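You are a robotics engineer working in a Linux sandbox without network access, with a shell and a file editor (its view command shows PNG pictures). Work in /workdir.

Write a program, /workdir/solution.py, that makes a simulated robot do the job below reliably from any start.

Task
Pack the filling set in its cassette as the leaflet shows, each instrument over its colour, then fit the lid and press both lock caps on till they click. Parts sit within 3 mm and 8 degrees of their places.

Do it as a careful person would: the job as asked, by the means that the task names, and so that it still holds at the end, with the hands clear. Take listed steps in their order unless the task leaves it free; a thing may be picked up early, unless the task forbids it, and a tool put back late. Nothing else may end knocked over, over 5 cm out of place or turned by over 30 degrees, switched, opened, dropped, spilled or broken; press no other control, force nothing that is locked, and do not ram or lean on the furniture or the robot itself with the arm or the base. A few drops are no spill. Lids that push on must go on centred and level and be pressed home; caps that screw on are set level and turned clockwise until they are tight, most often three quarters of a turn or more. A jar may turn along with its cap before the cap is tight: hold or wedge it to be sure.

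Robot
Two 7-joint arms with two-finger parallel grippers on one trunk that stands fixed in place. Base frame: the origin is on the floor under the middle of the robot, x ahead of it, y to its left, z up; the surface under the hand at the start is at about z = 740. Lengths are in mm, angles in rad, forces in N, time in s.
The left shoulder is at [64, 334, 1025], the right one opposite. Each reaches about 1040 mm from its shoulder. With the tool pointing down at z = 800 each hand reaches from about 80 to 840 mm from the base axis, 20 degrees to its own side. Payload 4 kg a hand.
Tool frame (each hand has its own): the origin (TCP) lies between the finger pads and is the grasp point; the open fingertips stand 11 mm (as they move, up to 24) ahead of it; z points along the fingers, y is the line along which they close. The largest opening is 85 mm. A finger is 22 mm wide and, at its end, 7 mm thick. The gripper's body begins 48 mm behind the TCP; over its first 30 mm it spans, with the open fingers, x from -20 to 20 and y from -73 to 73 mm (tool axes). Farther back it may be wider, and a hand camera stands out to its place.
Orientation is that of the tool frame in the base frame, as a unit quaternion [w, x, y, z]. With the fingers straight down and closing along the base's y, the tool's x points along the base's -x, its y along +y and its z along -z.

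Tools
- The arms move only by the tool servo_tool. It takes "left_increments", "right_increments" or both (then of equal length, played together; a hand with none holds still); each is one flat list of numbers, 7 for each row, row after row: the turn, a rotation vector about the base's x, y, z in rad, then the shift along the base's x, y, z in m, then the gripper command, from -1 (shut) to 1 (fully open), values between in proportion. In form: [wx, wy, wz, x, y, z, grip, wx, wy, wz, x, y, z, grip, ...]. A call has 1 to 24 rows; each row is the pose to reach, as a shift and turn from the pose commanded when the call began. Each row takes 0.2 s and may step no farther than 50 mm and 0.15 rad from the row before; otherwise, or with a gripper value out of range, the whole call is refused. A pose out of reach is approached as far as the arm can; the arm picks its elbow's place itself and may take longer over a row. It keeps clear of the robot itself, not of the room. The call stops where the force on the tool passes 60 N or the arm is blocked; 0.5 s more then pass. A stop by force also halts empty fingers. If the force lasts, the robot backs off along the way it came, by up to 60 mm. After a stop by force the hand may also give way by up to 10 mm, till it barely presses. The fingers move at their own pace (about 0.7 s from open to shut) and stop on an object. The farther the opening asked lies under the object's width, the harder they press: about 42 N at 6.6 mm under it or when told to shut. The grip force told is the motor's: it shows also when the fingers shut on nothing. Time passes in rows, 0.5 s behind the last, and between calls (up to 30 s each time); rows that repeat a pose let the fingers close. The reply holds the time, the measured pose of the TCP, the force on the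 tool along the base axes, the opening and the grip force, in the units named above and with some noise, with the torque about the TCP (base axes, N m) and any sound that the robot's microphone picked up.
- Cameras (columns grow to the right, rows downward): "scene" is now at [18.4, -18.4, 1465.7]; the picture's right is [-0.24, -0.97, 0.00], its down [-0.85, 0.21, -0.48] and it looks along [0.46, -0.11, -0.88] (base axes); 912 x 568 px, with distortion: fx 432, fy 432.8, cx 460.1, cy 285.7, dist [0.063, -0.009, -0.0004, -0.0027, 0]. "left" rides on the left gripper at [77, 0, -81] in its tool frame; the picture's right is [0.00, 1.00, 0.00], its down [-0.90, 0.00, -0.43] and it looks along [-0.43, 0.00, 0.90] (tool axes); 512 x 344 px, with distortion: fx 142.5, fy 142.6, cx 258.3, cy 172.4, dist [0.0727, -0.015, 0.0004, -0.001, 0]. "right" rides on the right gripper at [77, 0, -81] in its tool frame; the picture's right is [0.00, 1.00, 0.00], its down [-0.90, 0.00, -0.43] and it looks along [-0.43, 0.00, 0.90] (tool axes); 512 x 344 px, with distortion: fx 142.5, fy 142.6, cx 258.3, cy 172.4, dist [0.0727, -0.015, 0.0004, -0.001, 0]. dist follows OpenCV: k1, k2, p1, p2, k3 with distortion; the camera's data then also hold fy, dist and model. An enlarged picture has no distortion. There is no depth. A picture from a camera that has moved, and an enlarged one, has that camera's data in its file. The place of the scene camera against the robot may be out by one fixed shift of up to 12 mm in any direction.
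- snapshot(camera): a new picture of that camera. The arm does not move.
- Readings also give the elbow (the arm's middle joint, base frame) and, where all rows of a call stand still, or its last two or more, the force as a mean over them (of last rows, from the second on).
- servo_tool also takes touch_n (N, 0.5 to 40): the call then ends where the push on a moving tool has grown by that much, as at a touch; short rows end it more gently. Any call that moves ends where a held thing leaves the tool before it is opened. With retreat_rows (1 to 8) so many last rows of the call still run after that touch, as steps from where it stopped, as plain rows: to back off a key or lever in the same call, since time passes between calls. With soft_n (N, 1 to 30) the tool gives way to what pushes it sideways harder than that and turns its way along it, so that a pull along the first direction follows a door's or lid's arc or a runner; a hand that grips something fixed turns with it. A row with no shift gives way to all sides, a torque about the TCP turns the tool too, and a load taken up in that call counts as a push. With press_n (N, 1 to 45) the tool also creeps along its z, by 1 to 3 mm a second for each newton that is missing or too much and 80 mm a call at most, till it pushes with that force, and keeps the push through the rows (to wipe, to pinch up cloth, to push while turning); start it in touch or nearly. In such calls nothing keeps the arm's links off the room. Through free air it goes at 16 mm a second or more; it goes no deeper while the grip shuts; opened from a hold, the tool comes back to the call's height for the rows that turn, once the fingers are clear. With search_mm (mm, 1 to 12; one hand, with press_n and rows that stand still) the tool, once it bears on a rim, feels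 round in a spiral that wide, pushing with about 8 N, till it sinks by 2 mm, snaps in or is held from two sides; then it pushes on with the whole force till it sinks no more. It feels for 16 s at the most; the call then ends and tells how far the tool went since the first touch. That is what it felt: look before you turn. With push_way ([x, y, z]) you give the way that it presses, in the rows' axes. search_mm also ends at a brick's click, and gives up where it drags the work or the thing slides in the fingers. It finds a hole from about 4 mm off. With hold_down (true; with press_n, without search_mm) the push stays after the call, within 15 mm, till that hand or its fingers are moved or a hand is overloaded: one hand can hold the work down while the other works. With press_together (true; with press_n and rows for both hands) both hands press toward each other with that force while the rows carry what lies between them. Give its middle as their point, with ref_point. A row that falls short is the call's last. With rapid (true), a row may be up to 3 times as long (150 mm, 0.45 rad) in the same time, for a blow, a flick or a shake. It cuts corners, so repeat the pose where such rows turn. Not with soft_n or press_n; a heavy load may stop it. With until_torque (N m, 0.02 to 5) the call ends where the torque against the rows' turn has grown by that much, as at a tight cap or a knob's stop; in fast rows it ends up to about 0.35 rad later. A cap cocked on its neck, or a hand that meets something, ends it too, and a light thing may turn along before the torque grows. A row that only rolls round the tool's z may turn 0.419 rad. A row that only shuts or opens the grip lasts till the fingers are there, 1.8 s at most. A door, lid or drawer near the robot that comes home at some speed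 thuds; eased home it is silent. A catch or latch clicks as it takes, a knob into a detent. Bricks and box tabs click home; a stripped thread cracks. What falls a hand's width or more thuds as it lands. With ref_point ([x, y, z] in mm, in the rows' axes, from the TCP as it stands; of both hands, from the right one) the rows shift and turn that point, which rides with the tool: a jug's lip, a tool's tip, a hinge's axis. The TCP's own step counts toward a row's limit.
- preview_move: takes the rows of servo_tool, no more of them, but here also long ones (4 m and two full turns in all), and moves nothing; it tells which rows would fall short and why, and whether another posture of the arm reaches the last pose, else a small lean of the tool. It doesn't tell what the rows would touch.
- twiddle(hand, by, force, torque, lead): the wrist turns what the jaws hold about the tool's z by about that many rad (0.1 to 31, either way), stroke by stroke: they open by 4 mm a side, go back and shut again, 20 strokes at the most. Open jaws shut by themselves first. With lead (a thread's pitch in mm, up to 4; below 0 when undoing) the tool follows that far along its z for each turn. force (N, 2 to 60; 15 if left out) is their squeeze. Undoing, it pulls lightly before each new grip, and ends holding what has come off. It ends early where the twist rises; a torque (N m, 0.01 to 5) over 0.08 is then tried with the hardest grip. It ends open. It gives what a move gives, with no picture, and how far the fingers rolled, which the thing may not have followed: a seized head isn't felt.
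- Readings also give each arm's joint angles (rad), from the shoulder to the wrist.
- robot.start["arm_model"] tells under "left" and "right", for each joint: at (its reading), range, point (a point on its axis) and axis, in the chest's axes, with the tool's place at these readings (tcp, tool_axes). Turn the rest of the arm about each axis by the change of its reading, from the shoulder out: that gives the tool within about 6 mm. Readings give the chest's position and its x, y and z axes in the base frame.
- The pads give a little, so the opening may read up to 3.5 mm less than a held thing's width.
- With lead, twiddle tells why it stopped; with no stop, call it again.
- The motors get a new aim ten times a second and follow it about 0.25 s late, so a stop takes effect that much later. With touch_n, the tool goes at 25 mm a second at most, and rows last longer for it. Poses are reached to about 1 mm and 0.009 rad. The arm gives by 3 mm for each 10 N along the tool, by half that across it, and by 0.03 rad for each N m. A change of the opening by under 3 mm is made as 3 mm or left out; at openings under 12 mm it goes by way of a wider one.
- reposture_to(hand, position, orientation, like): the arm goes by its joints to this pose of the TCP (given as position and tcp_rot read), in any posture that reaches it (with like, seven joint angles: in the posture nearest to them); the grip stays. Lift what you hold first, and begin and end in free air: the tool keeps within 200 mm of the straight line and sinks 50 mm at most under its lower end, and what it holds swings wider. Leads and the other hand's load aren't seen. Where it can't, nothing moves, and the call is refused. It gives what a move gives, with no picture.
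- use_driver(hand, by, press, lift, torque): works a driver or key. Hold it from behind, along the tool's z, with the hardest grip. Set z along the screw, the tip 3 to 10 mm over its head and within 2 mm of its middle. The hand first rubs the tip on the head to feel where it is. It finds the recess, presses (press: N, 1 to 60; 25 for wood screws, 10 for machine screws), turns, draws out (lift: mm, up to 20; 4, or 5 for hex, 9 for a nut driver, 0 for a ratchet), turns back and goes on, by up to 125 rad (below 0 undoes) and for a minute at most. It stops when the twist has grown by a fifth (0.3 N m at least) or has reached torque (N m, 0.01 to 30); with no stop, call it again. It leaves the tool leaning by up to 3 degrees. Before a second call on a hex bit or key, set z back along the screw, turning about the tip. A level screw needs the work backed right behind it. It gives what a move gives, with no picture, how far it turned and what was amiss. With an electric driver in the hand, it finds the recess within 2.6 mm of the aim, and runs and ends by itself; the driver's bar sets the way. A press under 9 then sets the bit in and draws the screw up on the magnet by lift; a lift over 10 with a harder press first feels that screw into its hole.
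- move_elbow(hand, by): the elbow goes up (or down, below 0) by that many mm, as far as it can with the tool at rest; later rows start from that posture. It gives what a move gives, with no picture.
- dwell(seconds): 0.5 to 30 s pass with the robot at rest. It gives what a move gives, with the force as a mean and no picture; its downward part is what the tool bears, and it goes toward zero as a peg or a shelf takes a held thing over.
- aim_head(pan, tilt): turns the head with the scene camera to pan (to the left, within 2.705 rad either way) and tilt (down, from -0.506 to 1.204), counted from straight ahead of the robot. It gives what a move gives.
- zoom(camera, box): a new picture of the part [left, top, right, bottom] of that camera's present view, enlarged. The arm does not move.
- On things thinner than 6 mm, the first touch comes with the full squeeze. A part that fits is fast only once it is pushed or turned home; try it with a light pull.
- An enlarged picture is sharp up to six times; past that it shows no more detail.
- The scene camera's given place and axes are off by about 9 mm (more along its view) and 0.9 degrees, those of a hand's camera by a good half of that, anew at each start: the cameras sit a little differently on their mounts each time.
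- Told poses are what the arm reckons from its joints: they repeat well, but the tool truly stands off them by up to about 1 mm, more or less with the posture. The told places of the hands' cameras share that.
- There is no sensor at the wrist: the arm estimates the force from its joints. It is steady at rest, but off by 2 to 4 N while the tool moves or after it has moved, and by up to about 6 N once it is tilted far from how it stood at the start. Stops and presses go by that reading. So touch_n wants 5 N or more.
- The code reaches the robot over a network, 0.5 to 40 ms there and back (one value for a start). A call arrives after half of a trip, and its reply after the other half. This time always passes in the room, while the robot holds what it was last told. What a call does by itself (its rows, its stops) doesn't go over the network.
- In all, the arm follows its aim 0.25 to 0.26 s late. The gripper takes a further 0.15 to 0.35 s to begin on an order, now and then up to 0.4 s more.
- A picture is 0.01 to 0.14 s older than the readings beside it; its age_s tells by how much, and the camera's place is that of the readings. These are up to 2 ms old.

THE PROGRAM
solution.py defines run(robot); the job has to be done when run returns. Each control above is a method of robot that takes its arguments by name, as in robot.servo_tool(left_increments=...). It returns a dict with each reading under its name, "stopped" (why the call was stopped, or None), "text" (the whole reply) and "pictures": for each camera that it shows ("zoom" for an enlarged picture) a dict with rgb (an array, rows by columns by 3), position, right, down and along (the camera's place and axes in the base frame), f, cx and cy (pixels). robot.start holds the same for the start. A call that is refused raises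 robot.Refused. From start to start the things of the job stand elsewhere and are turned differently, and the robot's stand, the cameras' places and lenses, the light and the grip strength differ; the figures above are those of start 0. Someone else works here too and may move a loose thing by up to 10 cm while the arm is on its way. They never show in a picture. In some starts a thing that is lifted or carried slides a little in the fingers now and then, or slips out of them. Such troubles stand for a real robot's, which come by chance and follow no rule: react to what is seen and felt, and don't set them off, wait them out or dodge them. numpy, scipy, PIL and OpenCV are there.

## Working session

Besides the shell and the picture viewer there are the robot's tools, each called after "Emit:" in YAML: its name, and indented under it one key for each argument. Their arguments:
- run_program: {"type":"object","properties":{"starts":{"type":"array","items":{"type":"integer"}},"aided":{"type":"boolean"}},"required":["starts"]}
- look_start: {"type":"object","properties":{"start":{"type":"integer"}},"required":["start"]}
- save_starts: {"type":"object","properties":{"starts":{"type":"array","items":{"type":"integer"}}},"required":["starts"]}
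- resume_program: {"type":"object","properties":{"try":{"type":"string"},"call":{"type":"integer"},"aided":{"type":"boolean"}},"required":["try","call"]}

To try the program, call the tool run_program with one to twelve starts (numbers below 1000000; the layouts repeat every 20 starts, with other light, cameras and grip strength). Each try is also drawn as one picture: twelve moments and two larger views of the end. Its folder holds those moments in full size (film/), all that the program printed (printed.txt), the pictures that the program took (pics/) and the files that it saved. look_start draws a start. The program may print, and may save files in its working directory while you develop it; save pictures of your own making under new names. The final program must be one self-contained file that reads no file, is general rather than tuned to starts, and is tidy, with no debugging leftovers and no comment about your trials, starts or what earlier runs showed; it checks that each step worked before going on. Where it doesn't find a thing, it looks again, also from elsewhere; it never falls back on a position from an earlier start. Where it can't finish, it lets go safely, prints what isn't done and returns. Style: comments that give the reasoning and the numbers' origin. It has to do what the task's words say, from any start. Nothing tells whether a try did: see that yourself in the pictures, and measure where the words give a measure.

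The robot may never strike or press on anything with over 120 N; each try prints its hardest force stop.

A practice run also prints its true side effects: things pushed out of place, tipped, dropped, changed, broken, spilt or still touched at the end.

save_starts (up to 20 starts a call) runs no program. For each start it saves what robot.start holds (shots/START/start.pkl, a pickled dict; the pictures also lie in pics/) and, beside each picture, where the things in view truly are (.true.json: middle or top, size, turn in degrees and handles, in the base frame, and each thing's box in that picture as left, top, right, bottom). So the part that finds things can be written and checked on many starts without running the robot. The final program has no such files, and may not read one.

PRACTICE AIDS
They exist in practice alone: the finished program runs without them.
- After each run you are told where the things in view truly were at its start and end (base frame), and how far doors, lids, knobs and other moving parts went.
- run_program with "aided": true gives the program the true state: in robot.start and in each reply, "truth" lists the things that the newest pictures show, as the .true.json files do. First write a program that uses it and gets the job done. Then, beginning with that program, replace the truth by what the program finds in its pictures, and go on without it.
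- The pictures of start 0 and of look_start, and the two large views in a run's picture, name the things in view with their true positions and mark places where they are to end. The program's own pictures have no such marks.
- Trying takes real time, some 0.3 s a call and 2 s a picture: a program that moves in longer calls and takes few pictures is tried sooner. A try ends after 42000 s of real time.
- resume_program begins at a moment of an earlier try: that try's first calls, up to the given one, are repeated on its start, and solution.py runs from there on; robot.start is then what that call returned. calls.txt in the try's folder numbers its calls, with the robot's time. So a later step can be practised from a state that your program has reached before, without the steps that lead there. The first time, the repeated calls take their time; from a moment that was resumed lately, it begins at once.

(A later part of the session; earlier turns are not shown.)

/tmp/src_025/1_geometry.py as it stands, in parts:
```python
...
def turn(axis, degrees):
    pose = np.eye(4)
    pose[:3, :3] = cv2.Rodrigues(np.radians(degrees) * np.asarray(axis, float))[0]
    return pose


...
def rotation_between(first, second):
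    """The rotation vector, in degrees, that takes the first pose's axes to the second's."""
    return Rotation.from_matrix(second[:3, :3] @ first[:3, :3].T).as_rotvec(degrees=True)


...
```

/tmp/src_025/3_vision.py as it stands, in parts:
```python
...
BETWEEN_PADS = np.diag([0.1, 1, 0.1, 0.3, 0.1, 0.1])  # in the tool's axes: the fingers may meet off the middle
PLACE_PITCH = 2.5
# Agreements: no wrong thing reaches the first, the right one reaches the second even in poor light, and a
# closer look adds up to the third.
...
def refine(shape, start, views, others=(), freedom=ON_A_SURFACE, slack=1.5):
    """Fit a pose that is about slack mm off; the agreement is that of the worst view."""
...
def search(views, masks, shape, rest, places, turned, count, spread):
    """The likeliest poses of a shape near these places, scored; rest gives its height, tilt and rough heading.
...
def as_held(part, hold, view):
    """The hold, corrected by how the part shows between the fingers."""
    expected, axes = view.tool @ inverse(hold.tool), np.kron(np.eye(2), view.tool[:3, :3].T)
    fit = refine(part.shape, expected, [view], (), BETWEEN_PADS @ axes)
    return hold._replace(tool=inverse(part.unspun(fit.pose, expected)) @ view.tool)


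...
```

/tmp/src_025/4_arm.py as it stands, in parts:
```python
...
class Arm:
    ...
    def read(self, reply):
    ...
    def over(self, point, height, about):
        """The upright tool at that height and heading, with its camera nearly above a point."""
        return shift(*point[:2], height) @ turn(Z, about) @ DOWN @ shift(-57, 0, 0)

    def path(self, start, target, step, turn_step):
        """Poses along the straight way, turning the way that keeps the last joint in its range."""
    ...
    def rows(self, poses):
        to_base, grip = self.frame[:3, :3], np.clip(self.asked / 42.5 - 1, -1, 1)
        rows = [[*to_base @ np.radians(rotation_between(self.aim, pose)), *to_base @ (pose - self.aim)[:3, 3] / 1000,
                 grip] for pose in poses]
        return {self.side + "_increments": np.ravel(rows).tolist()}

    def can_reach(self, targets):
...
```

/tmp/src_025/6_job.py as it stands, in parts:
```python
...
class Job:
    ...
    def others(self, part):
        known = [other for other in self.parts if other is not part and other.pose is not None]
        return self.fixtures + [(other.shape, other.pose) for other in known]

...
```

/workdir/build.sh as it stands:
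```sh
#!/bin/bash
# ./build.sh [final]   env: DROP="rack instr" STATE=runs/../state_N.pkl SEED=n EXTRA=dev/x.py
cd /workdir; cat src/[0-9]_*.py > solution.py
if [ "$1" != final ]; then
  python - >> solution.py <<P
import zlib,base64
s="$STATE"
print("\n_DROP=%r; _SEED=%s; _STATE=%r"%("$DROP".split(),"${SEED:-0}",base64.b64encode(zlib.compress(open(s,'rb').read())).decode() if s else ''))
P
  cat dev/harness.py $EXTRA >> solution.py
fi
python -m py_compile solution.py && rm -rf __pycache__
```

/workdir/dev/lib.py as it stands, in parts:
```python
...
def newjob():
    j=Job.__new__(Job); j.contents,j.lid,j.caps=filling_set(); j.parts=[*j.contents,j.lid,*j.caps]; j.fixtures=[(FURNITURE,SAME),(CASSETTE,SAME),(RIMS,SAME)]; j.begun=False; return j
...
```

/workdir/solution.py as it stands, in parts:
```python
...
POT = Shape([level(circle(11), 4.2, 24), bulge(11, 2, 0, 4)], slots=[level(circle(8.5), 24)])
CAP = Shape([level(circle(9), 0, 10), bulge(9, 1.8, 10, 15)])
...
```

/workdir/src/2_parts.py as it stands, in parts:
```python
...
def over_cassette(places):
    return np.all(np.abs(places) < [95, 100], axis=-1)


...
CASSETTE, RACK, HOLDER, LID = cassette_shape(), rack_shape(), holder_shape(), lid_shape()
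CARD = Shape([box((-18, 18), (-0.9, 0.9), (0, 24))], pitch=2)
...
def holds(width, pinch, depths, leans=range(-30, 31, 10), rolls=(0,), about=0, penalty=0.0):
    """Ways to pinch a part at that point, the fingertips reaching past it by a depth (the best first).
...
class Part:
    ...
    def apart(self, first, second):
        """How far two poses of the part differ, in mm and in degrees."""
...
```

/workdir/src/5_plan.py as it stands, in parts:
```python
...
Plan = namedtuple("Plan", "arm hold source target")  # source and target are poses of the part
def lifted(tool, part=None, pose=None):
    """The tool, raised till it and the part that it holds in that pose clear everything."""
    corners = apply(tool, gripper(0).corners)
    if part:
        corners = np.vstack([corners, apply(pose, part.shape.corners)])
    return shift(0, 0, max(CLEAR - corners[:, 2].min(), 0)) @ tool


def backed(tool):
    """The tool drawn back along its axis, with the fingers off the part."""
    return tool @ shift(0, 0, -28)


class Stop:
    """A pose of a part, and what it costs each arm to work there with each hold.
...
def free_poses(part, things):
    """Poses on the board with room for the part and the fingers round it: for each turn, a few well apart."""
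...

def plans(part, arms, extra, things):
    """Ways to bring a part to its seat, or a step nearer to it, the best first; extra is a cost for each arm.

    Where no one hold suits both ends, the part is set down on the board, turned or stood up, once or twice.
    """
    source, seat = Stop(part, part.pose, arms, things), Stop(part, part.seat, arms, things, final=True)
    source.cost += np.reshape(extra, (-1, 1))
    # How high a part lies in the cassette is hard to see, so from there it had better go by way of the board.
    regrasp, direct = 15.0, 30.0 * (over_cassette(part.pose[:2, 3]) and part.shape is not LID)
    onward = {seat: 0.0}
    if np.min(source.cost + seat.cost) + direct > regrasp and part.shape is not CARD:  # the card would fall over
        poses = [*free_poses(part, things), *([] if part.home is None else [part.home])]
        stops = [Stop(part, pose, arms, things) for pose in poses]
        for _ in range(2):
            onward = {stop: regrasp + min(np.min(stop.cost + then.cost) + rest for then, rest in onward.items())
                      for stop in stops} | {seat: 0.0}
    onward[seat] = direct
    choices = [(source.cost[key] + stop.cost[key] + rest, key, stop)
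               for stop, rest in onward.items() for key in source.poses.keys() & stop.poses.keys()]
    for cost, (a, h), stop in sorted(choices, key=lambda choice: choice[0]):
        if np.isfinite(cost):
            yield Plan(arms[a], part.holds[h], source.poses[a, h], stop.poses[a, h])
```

```bash
cd /workdir; awk -F'[][ ]+' '$2>=95 && $2<=300' runs/026_start150/log.txt | cut -c1-170 | head -70; echo; grep "^\[.*cal " runs/026_start1*/log.txt | cut -c1-170
```

```text
[  96  163.6]    follow #21 0.79 (-135.6,55.0,0.0|90.0 t0) -> (-135.3,55.3,0.0|90.0 t0)
[  98  166.9]    grip 0 11.5 24.7
[ 102  172.7]      inhand 0.34 [-0.2, 0.4, -0.0, 0.4, 0.1, -0.2] slid 0.65 [1.0, 0.2, 2.3, 1.7, 0.1, -0.2]
[ 102  172.7]    follow #22 0.83 (0.0,0.0,0.0|-0.0 t0) -> (-0.4,-0.0,0.0|-0.0 t0)
[ 103  174.0]      held (-14.3,-41.7,59.9|-0.0 t0) [-14.3 -41.7  63.9] 11.5 []
[ 108  179.7]    feel 7.38 off [-0.16 -0.48] lag 1.38 F [-1.9, -0.7, 4.3] w 11.5
[ 114  184.9]    feel 7.78 off [ 0.14 -0.28] lag 1.78 F [-0.9, -0.2, 3.6] w 11.5
[ 121  190.8]    feel 5.78 off [0.04 0.52] lag 1.78 F [-3.1, -0.2, 3.0] w 11.5
[ 128  196.8]    feel 6.28 off [-0.36  0.12] lag 2.28 F [-1.1, -2.2, 4.8] w 11.5
[ 136  203.5]    feel 3.38 off [0.64 0.32] lag 1.38 F [0.4, -0.5, 5.6] w 11.5
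[ 142  208.7]    feel 8.48 off [-0.06  0.22] lag 2.48 F [-2.3, -1.4, 5.0] w 11.5
[ 148  214.0]    feel 7.88 off [-0.06  0.62] lag 1.88 F [-2.3, -0.3, 3.8] w 11.5
[ 155  219.9]    feel 5.68 off [ 0.04 -0.28] lag 1.68 F [-2.9, -2.5, 3.1] w 11.5
[ 163  226.6]    feel 3.58 off [ 0.04 -0.08] lag 1.58 F [-0.6, 0.9, 3.9] w 11.5
[ 168  231.1]    feel 9.28 off [-0.16  0.22] lag 1.28 F [-0.3, -0.2, 3.6] w 11.5
[ 174  236.4]    feel 7.28 off [-0.36  0.72] lag 1.28 F [-1.9, 0.8, 3.9] w 11.5
[ 180  241.6]    feel 8.18 off [0.14 0.22] lag 2.18 F [-2.7, -1.5, 4.3] w 11.5
[ 186  246.8]    feel 7.38 off [0.44 0.12] lag 1.38 F [-1.0, -2.6, 6.6] w 11.5
[ 192  252.0]    feel 8.68 off [0.14 0.22] lag 2.68 F [-3.4, -0.9, 9.8] w 11.5
[ 198  257.3]    feel 8.08 off [-0.06  0.22] lag 2.08 F [-1.5, -2.1, 4.4] w 11.5
[ 203  261.8]    feel 9.28 off [0.54 0.12] lag 1.28 F [-1.4, -0.5, 6.1] w 11.5
[ 212  269.2]    feel 2.98 off [0.24 0.72] lag 2.98 F [-0.8, 2.1, 6.9] w 11.5
[ 218  274.4]    feel 8.88 off [ 0.34 -0.28] lag 2.88 F [-3.7, -1.6, 7.9] w 11.5
[ 224  279.7]    feel 8.28 off [0.04 0.12] lag 2.28 F [-3.7, -1.5, 3.8] w 11.5
[ 230  284.9]    feel 7.48 off [ 0.04 -0.68] lag 1.48 F [0.0, -2.2, 5.5] w 11.5
[ 237  290.9]    feel 5.38 off [0.84 0.42] lag 1.38 F [-0.2, -2.8, 4.8] w 11.5
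[ 238  292.0] LOWER FAILED notched rack 11.5
[ 249  305.4]    feel 2.33 off [-0.2  -0.31] lag 2.33 F [-2.0, -2.0, 4.9] w 11.5
[ 251  307.9]    grip 15.5 15.5 0.0
[ 257  313.3] inspect [-135.5    54.93    0.  ] () right
[ 257  313.3]    spot #24 notched rack ['0.67(-134.8,55.0,0.0|90.1 t0)', '0.57(-134.8,31.0,0.0|90.1 t0)']
[ 257  313.3] FIND notched rack (-134.8,55.0,0.0|90.1 t0) []
[ 258  313.3] plan notched rack right (-134.8,55.0,0.0|90.1 t0) (-15.0,-42.0,2.5|-0.0 t0) w 12 lean 0 0
[ 260  323.8]    follow #25 0.80 (-134.8,55.0,0.0|90.1 t0) -> (-134.0,54.8,0.0|90.0 t0)
[ 262  325.9]    follow #26 0.79 (-134.0,54.8,0.0|90.0 t0) -> (-134.0,55.0,0.0|90.0 t0)
[ 264  329.4]    grip 0 11.5 24.2
[ 268  335.0]      inhand 0.61 [0.8, 0.6, 0.1, 0.2, -0.3, -0.1] slid 0.65 [1.4, 0.4, -0.6, 1.0, -0.0, -0.1]
[ 268  335.0]    follow #27 0.81 (0.0,0.0,0.0|-0.0 t0) -> (-0.5,-0.7,0.0|-0.0 t0)
[ 269  336.4]      held (-15.5,-41.2,60.0|-0.3 t0) [-15.5 -41.2  64. ] 11.5 []
[ 278  345.0]    feel 0.39 off [-0.11 -0.01] lag 2.39 F [-3.1, -2.2, 8.8] w 11.5
[ 280  347.4]    grip 15.5 15.5 0.0
[ 283  349.9]    follow #28 0.67 (-15.0,-42.0,2.5|-0.0 t0) -> (-15.2,-42.1,2.5|0.4 t0)
[ 283  349.9] packed notched rack (-15.2,-42.1,2.5|0.4 t0)
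[ 284  349.9] plan notched rack right (-186.0,55.1,0.0|90.0 t0) (-15.0,42.0,2.5|-0.0 t0) w 12 lean 0 0
[ 287  354.1]    follow #29 0.82 (-186.0,55.1,0.0|90.0 t0) -> (-184.8,55.7,0.0|89.9 t0)
[ 289  356.2]    follow #30 0.78 (-184.8,55.7,0.0|89.9 t0) -> (-184.6,55.7,0.0|90.0 t0)
[ 291  359.8]    grip 0 11.5 24.6
[ 295  365.4]      inhand 0.61 [0.8, 0.2, 0.3, 0.3, -0.2, -0.3] slid 0.64 [1.3, 0.1, -0.1, 1.1, -0.1, -0.5]
[ 295  365.4]    follow #31 0.82 (0.0,0.0,0.0|-0.0 t0) -> (0.1,-0.1,0.0|0.0 t0)
[ 296  366.8]      held (-15.7,42.4,60.4|-0.5 t0) [-15.7  42.4  64.4] 11.5 []

runs/026_start143/log.txt:[  31   52.8] cal left [ 2.51 -1.74 -4.74  0.6  -0.89  0.02] [524.61 -85.21 750.17] -0.11
runs/026_start143/log.txt:[  68  100.5] cal right [-0.84  1.4   4.02 -0.39  0.3  -0.62] [525.07 -85.45 749.97] -0.03
runs/026_start150/log.txt:[  36   57.6] cal left [ 4.2   0.44  1.88 -0.17  0.4  -0.07] [475.08 -34.41 750.57] 0.02
runs/026_start150/log.txt:[  79  111.2] cal right [ 2.   -2.79 -4.44 -0.25  0.01 -0.03] [474.96 -34.97 750.17] 0.04
runs/026_start155/log.txt:[  39   59.7] cal left [-3.87 -3.23  7.56  0.05  0.07 -0.01] [474.67 -85.35 750.07] 0.12
runs/026_start155/log.txt:[  84  113.2] cal right [-2.03  2.4  10.43 -0.01  0.54 -0.29] [473.33 -85.77 750.07] -0.12
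runs/026_start159/log.txt:[  35   54.1] cal left [ 3.79 -1.69  1.21 -0.   -0.19  0.11] [673.15 -35.05 750.07] -0.16
runs/026_start159/log.txt:[  78  105.1] cal right [-0.5  -4.44  9.74  0.45  0.32  0.17] [673.81 -32.84 750.17] -0.02
```

```bash
cd /workdir; ls runs/026_start159/state_*; cat > dev/x_prev.py <<'E'

def _try(j):
    part = j.contents[7]
    for plan in itertools.islice(plans(part, j.arms, [0.7, 0], j.others(part)), 4):
        source, target = plan.source @ plan.hold.tool, plan.target @ plan.hold.tool
        arm = plan.arm; poses = [arm.aim]
        for t in [lifted(backed(source)), source, lifted(target, part, plan.target), target, lifted(backed(target))]:
            poses += arm.path(poses[-1], t, 300, 60)
        rows = np.reshape(arm.rows(poses[1:])[arm.side + '_increments'], (-1, 7))
        print(arm.side, np.degrees(rows[:, 2]).round().tolist(), arm.robot.preview_move(**{arm.side + '_increments': rows.ravel().tolist()})['text'][:100])
        for k in range(1, len(rows)):
            r = rows[k, :3]; o = r * (1 - 2 * np.pi / np.linalg.norm(r))
            if np.linalg.norm(o - rows[k - 1, :3]) < np.linalg.norm(r - rows[k - 1, :3]): rows[k, :3] = o
        print('  unwrapped', np.degrees(rows[:, 2]).round().tolist(), arm.robot.preview_move(**{arm.side + '_increments': rows.ravel().tolist()})['text'][:100])
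Job.work = _try
E
STATE=runs/026_start159/state_513.pkl EXTRA=dev/x_prev.py ./build.sh
```

```text
runs/026_start159/state_131.pkl
runs/026_start159/state_316.pkl
runs/026_start159/state_345.pkl
runs/026_start159/state_387.pkl
runs/026_start159/state_413.pkl
runs/026_start159/state_438.pkl
runs/026_start159/state_463.pkl
runs/026_start159/state_488.pkl
runs/026_start159/state_513.pkl
runs/026_start159/state_86.pkl
runs/026_start159/state_97.pkl
```

Emit:
resume_program:
  try: "026_start159"
  call: 513

```text
start 159: the program ran to its end; ended at 611 s after 7 calls; force stops 0; side effects: none; picture: runs/027_start159/film.png
truly, at the start (base frame, mm): small bur holder middle [541.0, -100.0, 762.0], turned -90.0 degrees; small steel pot middle [653.0, -189.0, 762.0], turned 66.0 degrees; indicator card middle [491.0, -100.0, 762.0], turned -90.0 degrees; notched rack middle [538.0, 20.0, 759.0], turned 0.0 degrees; notched rack middle [488.0, 20.0, 759.0], turned 0.0 degrees; red handled mirror middle [561.0, -291.0, 763.0], turned -90.0 degrees; orange handled probe middle [651.0, -290.0, 763.0], turned -90.0 degrees; yellow handled probe middle [740.0, -289.0, 763.0], turned -90.0 degrees; green handled excavator middle [516.0, -277.0, 763.0], turned -90.0 degrees; blue handled plugger middle [696.0, -277.0, 763.0], turned -90.0 degrees; purple handled burnisher middle [606.0, -277.0, 763.0], turned -90.0 degrees; slotted steel lid middle [646.0, 226.0, 760.0], turned 179.0 degrees; lock cap middle [490.0, 257.0, 757.0], turned -130.0 degrees; lock cap middle [479.0, 184.0, 757.0], turned -136.0 degrees; work board middle [616.0, -35.0, 751.0], turned -90.0 degrees; filling set cassette middle [674.0, -35.0, 771.0], turned -90.0 degrees
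truly, at the end (base frame, mm): small bur holder middle [541.0, -100.0, 762.0], turned -90.0 degrees; small steel pot middle [653.0, -189.0, 762.0], turned 66.0 degrees; indicator card middle [491.0, -100.0, 762.0], turned -90.0 degrees; notched rack middle [659.0, -76.0, 762.0], turned -90.0 degrees; notched rack middle [659.0, 7.0, 762.0], turned -90.0 degrees; red handled mirror middle [599.0, -49.0, 766.0], turned -90.0 degrees; orange handled probe middle [622.0, -48.0, 766.0], turned -90.0 degrees; yellow handled probe middle [646.0, -47.0, 766.0], turned -90.0 degrees; green handled excavator middle [671.0, -34.0, 766.0], turned -90.0 degrees; blue handled plugger middle [695.0, -35.0, 766.0], turned -90.0 degrees; purple handled burnisher middle [606.0, -277.0, 763.0], turned -90.0 degrees; slotted steel lid middle [646.0, 226.0, 760.0], turned 179.0 degrees; lock cap middle [490.0, 257.0, 757.0], turned -130.0 degrees; lock cap middle [479.0, 184.0, 757.0], turned -136.0 degrees; work board middle [616.0, -35.0, 751.0], turned -90.0 degrees
right [-45.0, -90.0, -135.0, 178.0, 178.0, 178.0, 178.0, 178.0] right hand would fall short: row 4, 5, 6, 7, 8 (row 4: joint 7 at its end (1 is at the shoulder); sh
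  unwrapped [-45.0, -90.0, -135.0, -179.0, -179.0, -179.0, -179.0, -179.0] every row is in reach
right [-45.0, -90.0, -135.0, 178.0, 178.0, 178.0, 178.0, 178.0] right hand would fall short: row 4, 5, 6, 7, 8 (row 4: joint 7 at its end (1 is at the shoulder); sh
  unwrapped [-45.0, -90.0, -135.0, -179.0, -179.0, -179.0, -179.0, -179.0] every row is in reach
Not done: purple instrument, card, pot, bur holder, lid, lock cap, lock cap
```

```bash
cd /workdir; cat > dev/slid.py <<'E'
import re,glob,sys,numpy as np
rows=[]
for f in sorted(glob.glob('runs/0[12]*/log.txt')):
    if int(f[5:8])<int(sys.argv[1]): continue
    name=None; cur=None
    for l in open(f):
        if ' plan ' in l: name=l.split(' plan ')[1].split(' (')[0].rsplit(' ',1)[0]; lean=l.split()[-1]; cur=None
        m=re.search(r'inhand ([\d.]+) (\[.*?\]) slid ([\d.]+) (\[.*?\])',l)
        if m: cur=dict(run=f[5:-8],name=name,lean=lean,a=float(m[1]),da=eval(m[2]),b=float(m[3]),db=eval(m[4]),feels=[]); rows.append(cur)
        m=re.search(r'feel (-?[\d.]+)',l)
        if m and cur: cur['feels'].append(float(m[1]))
        if 'grip' in l: cur=None
from collections import defaultdict
G=defaultdict(list)
for r in rows: G['instr' if 'instr' in r['name'] else r['name']].append(r)
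for k,R in G.items():
    a=np.array([[r['a'],r['b']-r['a'],r['db'][0],r['db'][2],r['db'][4]] for r in R])
    print(k,len(R),'median',np.median(a,0).round(2),'p90 gain',np.percentile(a[:,1],90).round(2), 'mad',np.median(np.abs(a-np.median(a,0)),0).round(2))
    for r in R:
        if (k!='instr' and r['b']-r['a']>0.13) or len(r['feels'])>(4 if k!='lock cap' else 3) or r['b']-r['a']>.28: print('    ',r['run'],r['name'][:4],'l',r['lean'],r['a'],r['b'],r['db'],r['feels'][:9],len(r['feels']))
E
python dev/slid.py 14 | cut -c1-200
```

```text
notched rack 51 median [ 0.59  0.02  0.8  -0.4  -0.1 ] p90 gain 0.1 mad [0.04 0.01 0.7  0.2  0.2 ]
     014_start68 notc l 0 0.49 0.56 [2.3, 1.8, -0.7, -0.7, 0.3, -0.1] [6.53, 6.43, 6.23, 5.73, 6.13, 6.43, 5.73, 6.33, 5.63] 16
     015_start81 notc l 0 0.58 0.6 [1.4, 0.5, -0.6, 1.2, 0.1, -0.0] [3.47, 4.47, 3.27, 4.37, -0.03] 5
     015_start88 notc l 0 0.58 0.66 [1.6, 1.4, -0.6, -0.5, -0.2, 0.0] [3.74, 4.44, 3.94, 5.44, 0.24] 5
     015_start90 notc l 0 0.59 0.61 [0.5, 0.0, 1.0, 0.1, -0.6, 0.2] [3.62, 4.42, 3.32, 5.22, -0.18] 5
     015_start97 notc l 0 0.62 0.63 [1.0, -0.1, -0.1, -0.4, -0.2, -0.0] [4.02, 3.72, 5.62, 5.62, 5.32, 4.02, 6.42, 0.82] 8
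     015_start99 notc l 0 0.32 0.63 [-1.7, -0.2, -1.0, -2.6, -0.4, -0.3] [3.88, 4.78, 3.48, 0.18] 4
     018_start115 notc l 0 0.52 0.62 [2.1, -0.2, -0.3, 0.5, -0.2, 0.2] [4.1, 4.1, 3.7, 4.6, -0.2] 5
     019_start134 notc l 0 0.37 0.67 [-2.4, -1.2, -0.5, 0.7, 0.0, -0.2] [5.75, 5.65, 5.35, 4.95, 2.35, 3.95, 5.25, 0.05] 8
     022_start121 notc l 0 0.53 0.62 [1.7, 1.3, -0.3, -0.7, 0.1, -0.0] [2.81, 2.41, 2.51, 4.21, 0.01] 5
     026_start143 notc l 0 0.57 0.64 [1.5, 0.9, -0.3, 0.3, -0.1, -0.5] [3.35, 4.55, 3.45, 4.15, 4.25, 5.25, 4.05, 6.15, 0.15] 9
     026_start150 notc l 0 0.34 0.65 [1.0, 0.2, 2.3, 1.7, 0.1, -0.2] [7.38, 7.78, 5.78, 6.28, 3.38, 8.48, 7.88, 5.68, 3.58] 22
     026_start159 notc l 10 0.54 0.57 [-1.2, -0.7, 0.9, 0.8, -0.4, -0.2] [5.28, 3.38, 7.38, 4.38, 7.48, 3.98, 4.28, 7.48, 5.98] 22
instr 131 median [ 0.73  0.02  0.1   0.1  -0.2 ] p90 gain 0.14 mad [0.05 0.03 0.6  1.4  1.1 ]
     014_start63 purp l 10 0.56 0.56 [-6.0, -0.0, 12.7, 0.0, -6.6, 0.4] [7.29, 9.29, 7.49, 7.39, 7.39, 8.29, 6.69, 9.39, 6.69] 11
     014_start74 oran l 0 0.5 0.68 [6.3, 0.1, -11.6, 0.0, 7.8, -0.6] [5.81, 7.61, 5.51, 7.41, 5.41, 7.61, 5.21, 7.91, 1.61] 9
     015_start81 red  l 20 0.76 0.83 [-0.1, 0.6, 3.1, -0.0, -2.4, 0.0] [2.65, 2.35, 6.35, 2.55, 2.55, 2.35, 8.05, 2.65, 7.45] 15
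     015_start97 purp l 0 0.29 0.71 [0.6, 1.8, 1.3, -0.0, -6.2, -0.6] [8.23, 9.73, 6.03, 7.73, 7.13, 8.43, 0.93] 7
     021_start121 gree l 11 0.51 0.73 [-0.6, 0.1, 3.1, -0.0, -5.9, 0.8] [7.44, 6.74, 6.24, 5.84, 5.94, 7.34, 11.24, 5.44, 10.24] 22
     021_start121 yell l 0 0.74 0.84 [0.3, -0.1, 2.3, 0.0, 1.1, 0.0] [4.39, 4.39, 10.49, 4.29, 4.39, 10.09, 4.49, 9.79, 4.29] 22
     026_start143 blue l 11 0.42 0.73 [-0.2, 1.4, 0.0, 0.0, -0.5, -0.0] [7.29, 8.49, 0.49] 3
     026_start150 gree l 11 0.34 0.77 [-0.2, 1.5, 0.3, -0.0, -0.1, -0.0] [5.84] 1
card 24 median [ 0.55  0.1  -0.85 -1.2   0.55] p90 gain 0.32 mad [0.06 0.07 4.6  3.8  3.55]
     014_start61 card l 0 0.38 0.68 [1.7, -0.3, -3.4, 1.2, -2.0, 4.6] [8.71, 8.61, 8.81, 8.61, 8.71, 8.61, 8.91, 8.71, 8.81] 30
     014_start61 card l 0 0.28 0.63 [-9.7, -1.9, 4.0, -4.2, 10.0, 7.2] [0.72] 1
     014_start63 card l 0 0.52 0.6 [3.9, 1.1, 3.0, 1.3, -6.6, -1.8] [8.77, 8.57, 8.77, 8.47, 8.77, 8.67, 8.17, 8.67, 8.47] 30
     014_start63 card l 0 0.47 0.71 [-1.6, 1.0, 3.2, -0.0, 3.8, -0.6] [1.71] 1
     014_start68 card l 0 0.36 0.31 [-11.5, 1.0, -3.5, 0.1, 5.6, -0.8] [8.8, 8.9, 8.8, 8.9, 8.5, 8.6, 8.8, 8.6, 8.7] 18
     014_start68 card l 0 0.4 0.77 [19.6, 0.9, -44.9, 1.0, -19.7, 2.3] [11.3, 11.3, 11.2, 11.0, 11.1, 10.9, 11.2, 11.1, 10.9] 30
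     014_start74 card l 0 0.43 0.76 [-9.0, -0.8, 4.3, -4.0, 20.2, 1.9] [7.97, 8.17, 7.97, 7.97, 8.17, 7.97, 8.17, 8.07, 7.97] 15
     014_start79 card l 20 0.69 0.75 [2.5, 0.8, -4.3, 3.4, -0.5, -5.2] [8.43, 8.53, 8.53, 8.53, 8.33, 8.63, 8.43, 8.63, 8.63] 30
     014_start79 card l 20 0.65 0.84 [7.0, -0.6, -9.0, -0.9, -0.3, 0.4] [0.55] 1
     018_start110 card l 0 0.48 0.63 [-1.8, 0.2, 2.2, 0.5, 0.8, -1.7] [3.57, -0.13, 0.14] 3
     018_start115 card l 0 0.45 0.62 [-1.3, -0.4, 3.2, -3.9, 3.5, 2.7] [4.03, 4.03, 4.23, 4.03, 4.13, 4.13, 4.03, 4.13, 4.13] 14
     026_start155 card l 0 0.53 0.68 [20.7, -0.2, -49.1, 1.0, -15.4, 3.0] [3.94, 0.64, 0.52] 3
pot 23 median [ 0.71  0.03 -0.2   0.9   2.1 ] p90 gain 0.15 mad [0.04 0.03 0.7  0.7  0.5 ]
     015_start94 pot l 0 0.55 0.79 [-3.3, 0.8, 5.1, -0.1, 1.2, -0.0] [9.61, 9.91, 9.81, 9.61, 8.41, 9.71, 9.61, 4.51, 9.81] 19
     019_start121 pot l 30 0.37 0.61 [-7.9, -0.1, 19.1, 2.9, 10.2, 1.7] [1.04] 1
     021_start121 pot l 30 0.42 0.58 [-0.3, 0.4, 2.1, -0.5, 2.9, -0.3] [3.92, 4.42, 3.22, 0.42] 4
     022_start121 pot l 0 0.75 0.68 [-0.0, 0.5, 0.3, 0.9, 3.9, -0.0] [27.7, 27.3, 27.2, 26.9, 26.9, 26.9, 26.6, 26.6, 26.5] 22
     022_start121 pot l 0 0.76 0.8 [-0.0, 1.2, 0.8, -0.0, 1.8, -0.0] [27.35, 27.05, 26.25, 25.85, 25.85, 25.55, 25.45, 25.45, 25.55] 22
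     022_start121 pot l 0 0.68 0.58 [-0.3, 1.0, 3.1, -0.2, 4.8, 0.0] [26.79, 26.99, 26.89, 26.49, 26.49, 26.19, 26.49, 26.19, 26.19] 22
     022_start121 pot l 0 0.71 0.7 [0.2, 1.1, 0.9, 0.3, 2.9, 0.0] [27.35, 27.45, 27.35, 26.95, 27.05, 26.75, 26.45, 26.55, 26.45] 22
     022_start121 pot l 0 0.7 0.68 [0.1, 1.2, 0.6, 0.2, 3.4, 0.0] [26.98, 26.78, 26.68, 26.78, 26.68, 26.58, 26.38, 26.28, 26.38] 22
     022_start121 pot l 0 0.73 0.73 [0.5, 1.3, -0.1, -0.3, 2.1, 0.0] [27.18, 27.18, 27.28, 26.88, 26.78, 26.58, 26.38, 26.68, 26.28] 22
     022_start121 pot l 0 0.72 0.73 [0.5, 1.5, 0.5, -0.4, 2.2, 0.0] [26.8, 26.7, 26.5, 26.4, 26.3, 26.2, 26.1, 26.0, 25.9] 22
     022_start121 pot l 0 0.71 0.73 [0.7, 1.0, 0.2, 0.3, 2.5, 0.0] [27.29, 27.09, 26.99, 26.99, 26.59, 26.59, 26.59, 26.39, 26.49] 22
bur holder 17 median [ 0.71  0.    0.1  -0.2   0.7 ] p90 gain 0.03 mad [0.02 0.   0.2  0.4  0.5 ]
     026_start150 bur  l 0 0.42 0.7 [0.4, 1.2, 2.7, -1.0, 0.4, -0.8] [4.43, 4.43, 8.53, 7.83, 4.43, 7.43, 9.53, 4.23, 7.63] 22
lid 17 median [ 0.85  0.    0.2  -0.3  -0.1 ] p90 gain 0.0 mad [0.01 0.   0.3  0.2  0.1 ]
     022_start121 lid l 10 0.81 0.81 [0.8, -0.3, -0.3, -0.1, -0.2, -0.1] [12.72, 13.42, 13.22, 12.92, 13.02, 12.82, 12.82, 12.62, 13.22] 22
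     022_start121 lid l 10 0.81 0.81 [1.5, -0.1, 0.1, -0.1, -0.1, -0.1] [12.37, 12.67, 13.37, 12.77, 12.47, 12.57, 12.77, 12.47, 12.77] 22
lock cap 32 median [ 0.58  0.06 -2.    2.1   2.4 ] p90 gain 0.11 mad [0.04 0.03 0.8  0.95 3.2 ]
     015_start99 lock l 15 0.49 0.63 [-0.4, 0.6, -0.7, 1.5, -8.1, 0.4] [0.29] 1
     018_start110 lock l 15 0.44 0.7 [-3.2, 0.9, 2.2, -1.0, 2.8, 0.3] [-0.27] 1
     026_start155 lock l 15 0.48 0.58 [-2.5, 0.4, 3.6, -0.4, -2.6, 0.1] [5.66, 5.56, 6.66, 5.36, 6.36, 0.46] 6
```

```bash
cd /workdir; cat >> dev/slid.py <<'E'
print()
for r in sorted(G['notched rack'],key=lambda r:r['db'][0]-r['da'][0]): print((round(r['db'][0]-r['da'][0],1),r['da'][0],len(r['feels'])),end=' ')
print()
for r in G['bur holder']: print((r['da'][:2],r['db'][:3],len(r['feels'])),end=' ')
E
python dev/slid.py 14 | tail -2 | fold -w 200; grep -A12 "inhand" runs/026_start155/log.txt | tail -32 | cut -c1-150; grep -B3 -A8 "TAKE FAILED" runs/026_start143/log.txt | cut -c1-200
```

```text
(-2.7, 0.3, 8) (-1.7, 0.0, 4) (-0.8, -0.4, 22) (-0.5, -1.3, 1) (-0.3, -0.8, 3) (-0.2, -0.6, 1) (-0.2, -0.9, 3) (-0.2, 0.2, 1) (-0.2, 0.7, 5) (-0.1, -0.1, 1) (-0.1, -0.6, 1) (0.0, 1.4, 1) (0.0, 0.3, 1)
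 (0.0, -0.8, 1) (0.0, 0.5, 1) (0.0, 0.4, 1) (0.0, -0.4, 1) (0.1, 0.2, 3) (0.1, -0.3, 1) (0.1, -0.5, 1) (0.1, 0.2, 1) (0.1, 0.1, 1) (0.1, -0.0, 1) (0.2, 1.3, 1) (0.2, -1.2, 1) (0.2, 0.8, 8) (0.2, 0.4, 
1) (0.2, 0.8, 1) (0.2, 0.6, 1) (0.2, 1.9, 1) (0.2, 1.9, 1) (0.3, 2.0, 1) (0.3, 0.0, 1) (0.3, 0.6, 1) (0.4, 1.9, 16) (0.4, 0.9, 1) (0.4, 0.6, 1) (0.5, 0.8, 1) (0.6, 0.8, 1) (0.6, 1.0, 1) (0.7, 0.7, 5) 
(0.7, 0.8, 9) (0.9, 0.6, 1) (1.0, 0.4, 3) (1.0, 0.9, 3) (1.0, 0.6, 5) (1.1, 0.4, 4) (1.2, 0.5, 5) (1.2, -0.2, 22) (1.4, 1.8, 1) (1.5, 0.6, 5) 
([-0.4, -0.0], [-0.5, -0.0, 0.2], 1) ([0.1, 0.4], [0.1, 0.4, 0.2], 1) ([-0.2, 0.2], [0.1, 0.3, -0.5], 2) ([-0.0, 0.3], [0.1, 0.3, -0.9], 3) ([0.2, 0.9], [0.5, 1.0, -0.4], 1) ([-0.2, -0.1], [-0.3, -0.1
, 0.2], 1) ([0.1, 0.3], [-0.0, 0.4, 0.4], 1) ([-0.7, 1.3], [-1.0, 1.5, -0.2], 1) ([-0.0, -0.0], [0.1, -0.0, -0.3], 3) ([-0.2, 0.8], [0.1, 1.0, -0.6], 2) ([0.2, 0.7], [0.4, 0.9, 0.0], 1) ([0.3, 0.6], [
0.5, 0.6, 0.1], 1) ([0.9, 0.9], [2.5, 1.4, -1.5], 1) ([0.4, -0.3], [0.3, -0.3, 0.4], 3) ([0.4, 1.1], [0.4, 1.2, 2.7], 22) ([-0.3, 0.8], [-0.0, 1.1, -0.4], 1) ([-0.3, 0.8], [-0.1, 1.1, -0.5], 1) [ 438  555.3]    follow #72 0.81 (0.0,0.0,30.0|-90.0 t0) -> (-0.1,-0.2,30.0|-89.7 t0)
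[ 438  555.3] packed lid (-0.1,-0.2,30.0|-89.7 t0)
[ 439  555.3] plan lock cap left (-171.0,299.8,0.0|-30.0 t0) (0.0,-111.0,35.0|60.0 t0) w 18 lean 15 15
[ 442  560.2]    follow #73 0.82 (-171.0,299.8,0.0|-30.0 t0) -> (-171.9,300.3,0.0|-31.9 t0)
[ 444  563.3]    follow #74 0.83 (-171.9,300.3,0.0|-30.0 t0) -> (-171.7,300.2,0.0|-28.6 t0)
[ 446  566.6]    grip 0 17.7 33.6
[ 450  572.0]      inhand 0.48 [0.2, 0.2, 0.2, 0.0, -0.1, -0.0] slid 0.58 [-2.5, 0.4, 3.6, -0.4, -2.6, 0.1]
[ 450  572.0]    follow #75 0.85 (0.0,0.0,30.0|-90.0 t0) -> (0.2,-0.2,30.0|-89.8 t0)
[ 451  573.3]      held (0.1,-111.4,60.5|60.0 t0) [   0.1 -111.4   65.5] 17.7 []
[ 457  578.4]    feel 5.66 off [0.04 0.24] lag 1.66 F [1.3, 0.7, 2.7] w 17.7
[ 464  584.4]    feel 5.56 off [ 0.19 -0.21] lag 1.56 F [0.5, 0.7, 4.1] w 17.7
[ 471  590.5]    feel 6.66 off [0.18 0.08] lag 2.66 F [0.1, 2.2, 5.0] w 17.7
[ 478  596.4]    feel 5.36 off [ 0.04 -0.6 ] lag 1.36 F [1.1, 2.1, 2.4] w 17.7
[ 485  602.4]    feel 6.36 off [0.33 0.28] lag 2.36 F [-0.4, 2.8, 3.6] w 17.7
[ 495  610.6]    feel 0.46 off [ 0.4  -0.15] lag 2.46 F [0.3, 1.8, 4.2] w 17.7
[ 497  612.8]    grip 21.5 21.6 0.1
[ 500  615.3]    follow #76 0.82 (0.0,-111.0,35.0|60.0 t0) -> (-0.1,-110.1,35.0|65.1 t0)
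[ 500  615.3] packed lock cap (-0.1,-110.1,35.0|-0.0 t0)
[ 510  627.3]    feel -1.10 off [0.14 0.59] lag 2.9 F [-2.8, 0.9, 7.4] w 0.0
--
[ 534  652.7]      inhand 0.56 [-0.1, 0.5, -0.1, 0.0, -0.0, -0.0] slid 0.59 [-1.9, 0.5, 1.8, -0.3, -4.2, 0.1]
[ 534  652.7]    follow #79 0.84 (0.0,0.0,30.0|-90.0 t0) -> (0.5,-0.1,30.0|-90.0 t0)
[ 535  654.1]      held (-0.5,111.8,60.1|30.0 t0) [ -0.5 111.8  65.1] 17.9 []
[ 542  659.9]    feel 4.66 off [0.48 0.52] lag 2.66 F [0.0, 1.1, 5.2] w 17.9
[ 544  662.5]    grip 21.5 21.3 0.1
[ 547  664.9]    follow #80 0.80 (0.0,111.0,35.0|30.0 t0) -> (0.2,111.2,35.0|29.8 t0)
[ 547  664.9] packed lock cap (0.2,111.2,35.0|0.0 t0)
[ 555  673.7]    feel -0.80 off [0.61 0.13] lag 1.2 F [0.4, -0.6, 3.1] w 0.0
[ 559  676.7]    ! servo_tool None ['heard: snap']
[ 564  681.2]    feel -2.10 off [ 0.21 -0.77] lag 1.9 F [-0.4, 0.2, 4.4] w 0.0
[ 565  682.3] pressed True
[ 567  685.8] end 1195s
[ 418  480.7] plan card right (-183.3,-64.6,0.0|-90.0 t0) (77.0,-6.0,2.5|-90.0 t0) w 1.8 lean 0 0
[ 420  483.2]    follow #50 0.77 (-183.3,-64.6,0.0|-90.0 t0) -> (-182.2,-69.0,0.0|-90.1 t0)
[ 422  484.8]    follow #51 0.88 (-182.2,-69.0,0.0|-90.1 t0) -> (-181.8,-65.3,0.0|-90.1 t0)
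[ 423  486.1] TAKE FAILED card
[ 427  489.0] inspect [-183.26  -64.65    0.  ] () right
[ 427  489.0]    spot #53 card ['0.81(-182.3,-64.7,0.0|-90.1 t0)', '0.44(-91.1,59.3,2.5|-90.0 t0)']
[ 427  489.0] FIND card (-182.3,-64.7,0.0|-90.1 t0) []
[ 428  489.0] plan card right (-182.3,-64.7,0.0|-90.1 t0) (77.0,-6.0,2.5|-90.0 t0) w 1.8 lean 0 0
[ 433  498.9]    follow #54 0.84 (-182.3,-64.7,0.0|-90.1 t0) -> (-183.1,-65.2,0.0|-90.1 t0)
[ 435  500.4]    follow #55 0.87 (-183.1,-65.2,0.0|-90.1 t0) -> (-183.2,-65.3,0.0|-90.0 t0)
[ 437  503.7]    grip 0 1.7 37.1
[ 440  507.4]      inhand 0.60 [-0.0, -0.9, 0.0, -0.1, 0.0, 0.2] slid 0.69 [-8.0, -1.1, -1.1, -0.6, 5.1, 0.9]
```

```bash
cd /workdir; python - <<'E'
def sub(p,a,b):
    s=open(p).read(); assert s.count(a)==1,(p,a,s.count(a)); open(p,'w').write(s.replace(a,b))
sub('src/4_arm.py','''        rows = [[*to_base @ np.radians(rotation_between(self.aim, pose)), *to_base @ (pose - self.aim)[:3, 3] / 1000,
                 grip] for pose in poses]
        return {self.side + "_increments": np.ravel(rows).tolist()}
''','''        rows, turned = [], np.zeros(3)
        for pose in poses:
            # The robot goes from one rotation vector straight to the next, so they mustn't wrap at half a turn.
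            short = rotation_between(self.aim, pose)
            long = short * (1 - 360 / (np.linalg.norm(short) + 1e-9))
            turned = long if np.linalg.norm(long - turned) < np.linalg.norm(short - turned) else short
            rows += [*to_base @ np.radians(turned), *to_base @ (pose - self.aim)[:3, 3] / 1000, grip]
        return {self.side + "_increments": np.array(rows).tolist()}
''')
s=open('src/5_plan.py').read()
i=s.index('def plans(')
s=s[:i]+'''def plans(part, arms, extra, things):
    """Ways to bring a part to its seat, or a step nearer to it, the best first; extra is a cost for each arm.

    Where no one hold suits both ends, the part is set down on the board, turned or stood up, once or twice.
    """
    source, seat = Stop(part, part.pose, arms, things), Stop(part, part.seat, arms, things, final=True)
    source.cost += np.reshape(extra, (-1, 1))

    def cheapest_first(onward, limit):
        choices = [(source.cost[key] + stop.cost[key] + rest, key, stop)
                   for stop, rest in onward.items() for key in source.poses.keys() & stop.poses.keys()]
        return [Plan(arms[a], part.holds[h], source.poses[a, h], stop.poses[a, h])
                for cost, (a, h), stop in sorted(choices, key=lambda choice: choice[0]) if cost < limit]

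    # How high a part lies in the cassette is hard to see, so from there it had better go by way of the board.
    # The lid is too large for that, and the card would fall over.
    regrasp, direct = 15.0, 30.0 * (over_cassette(part.pose[:2, 3]) and part.shape is not LID)
    yield from cheapest_first({seat: direct}, np.inf if part.shape is CARD else regrasp)
    if part.shape is not CARD:
        poses = [*free_poses(part, things), *([] if part.home is None else [part.home])]
        stops, onward = [Stop(part, pose, arms, things) for pose in poses], {seat: 0.0}
        for _ in range(2):
            onward = {stop: regrasp + min(np.min(stop.cost + then.cost) + rest for then, rest in onward.items())
                      for stop in stops} | {seat: 0.0}
        yield from cheapest_first(onward | {seat: direct}, np.inf)


'''
open('src/5_plan.py','w').write(s)
sub('src/3_vision.py','''    fit = refine(part.shape, expected, [view], (), BETWEEN_PADS @ axes)
''','''    fit = refine(part.shape, expected, [view], (), BETWEEN_PADS @ axes, 2)
    # One picture tells a slide toward the camera only by the part's size, and only for a long part.
    if part.shape.radius > CARD.radius:
        slid = refine(part.shape, expected, [view], (), SLID @ axes, 3)
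        if slid.agreement > fit.agreement + 0.2 and part.apart(slid.pose, expected)[0] < 6:
            fit = slid
''')
sub('src/3_vision.py','''PLACE_PITCH = 2.5
''','''SLID = np.diag([5, 1, 5, 2, 10, 2.0])  # likewise: the part may have slid along the pads
PLACE_PITCH = 2.5
''')
E
export OMP_NUM_THREADS=1; python -c "
exec(open('dev/lib.py').read())
print([(p.name,round(p.shape.radius,1)) for p in newjob().parts])"; timeout 500 python dev/t_plan.py 8 19 | cut -c1-300; ./build.sh
```

```text
[('notched rack', np.float64(74.8)), ('notched rack', np.float64(74.8)), ('red instrument', np.float64(83.5)), ('orange instrument', np.float64(65.0)), ('yellow instrument', np.float64(65.0)), ('green instrument', np.float64(65.0)), ('blue instrument', np.float64(65.0)), ('purple instrument', np.float64(65.0)), ('card', np.float64(21.7)), ('pot', np.float64(17.1)), ('bur holder', np.float64(22.8)), ('lid', np.float64(137.9)), ('lock cap', np.float64(12.6)), ('lock cap', np.float64(12.6))]
8 [524. -85.] red :r l23/23|oran:r l11/11|yell:r l11/11|gree:r l11/11|blue:r l11/11|purp:r l11/11|pot:r l16/30 w22->(62.0,-150.0,0.0|-90 t0)|pot:r|bur :r p1 33s
19 [674. -35.] red :r l27/27 g1.1/-0.0|oran:r l11/11|purp:r l15/15|card:r l20/20|pot:r l15/15|bur :l l15/15 p1|lid:l l10/10|lock:l l15/15 11s
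```

```bash
cd /workdir; python - <<'E'
def sub(p,a,b):
    s=open(p).read(); assert s.count(a)==1,(p,a,s.count(a)); open(p,'w').write(s.replace(a,b))
sub('src/4_arm.py','''            short = rotation_between(self.aim, pose)
            long = short * (1 - 360 / (np.linalg.norm(short) + 1e-9))
            turned = long if np.linalg.norm(long - turned) < np.linalg.norm(short - turned) else short
''','''            turned, before = rotation_between(self.aim, pose), turned
            if np.linalg.norm(turned - before) > 180:
                turned *= 1 - 360 / np.linalg.norm(turned)
''')
sub('src/3_vision.py','''    # One picture tells a slide toward the camera only by the part's size, and only for a long part.
    if part.shape.radius > CARD.radius:
''','''    # One picture tells a slide toward the camera only by the part's size; the small parts leave that in doubt.
    if part.shape not in (CARD, POT, CAP):
''')
E
./build.sh; grep -n "_STATE=" solution.py | cut -c1-60
```

```text
1434:_DROP=[]; _SEED=0; _STATE=''
```

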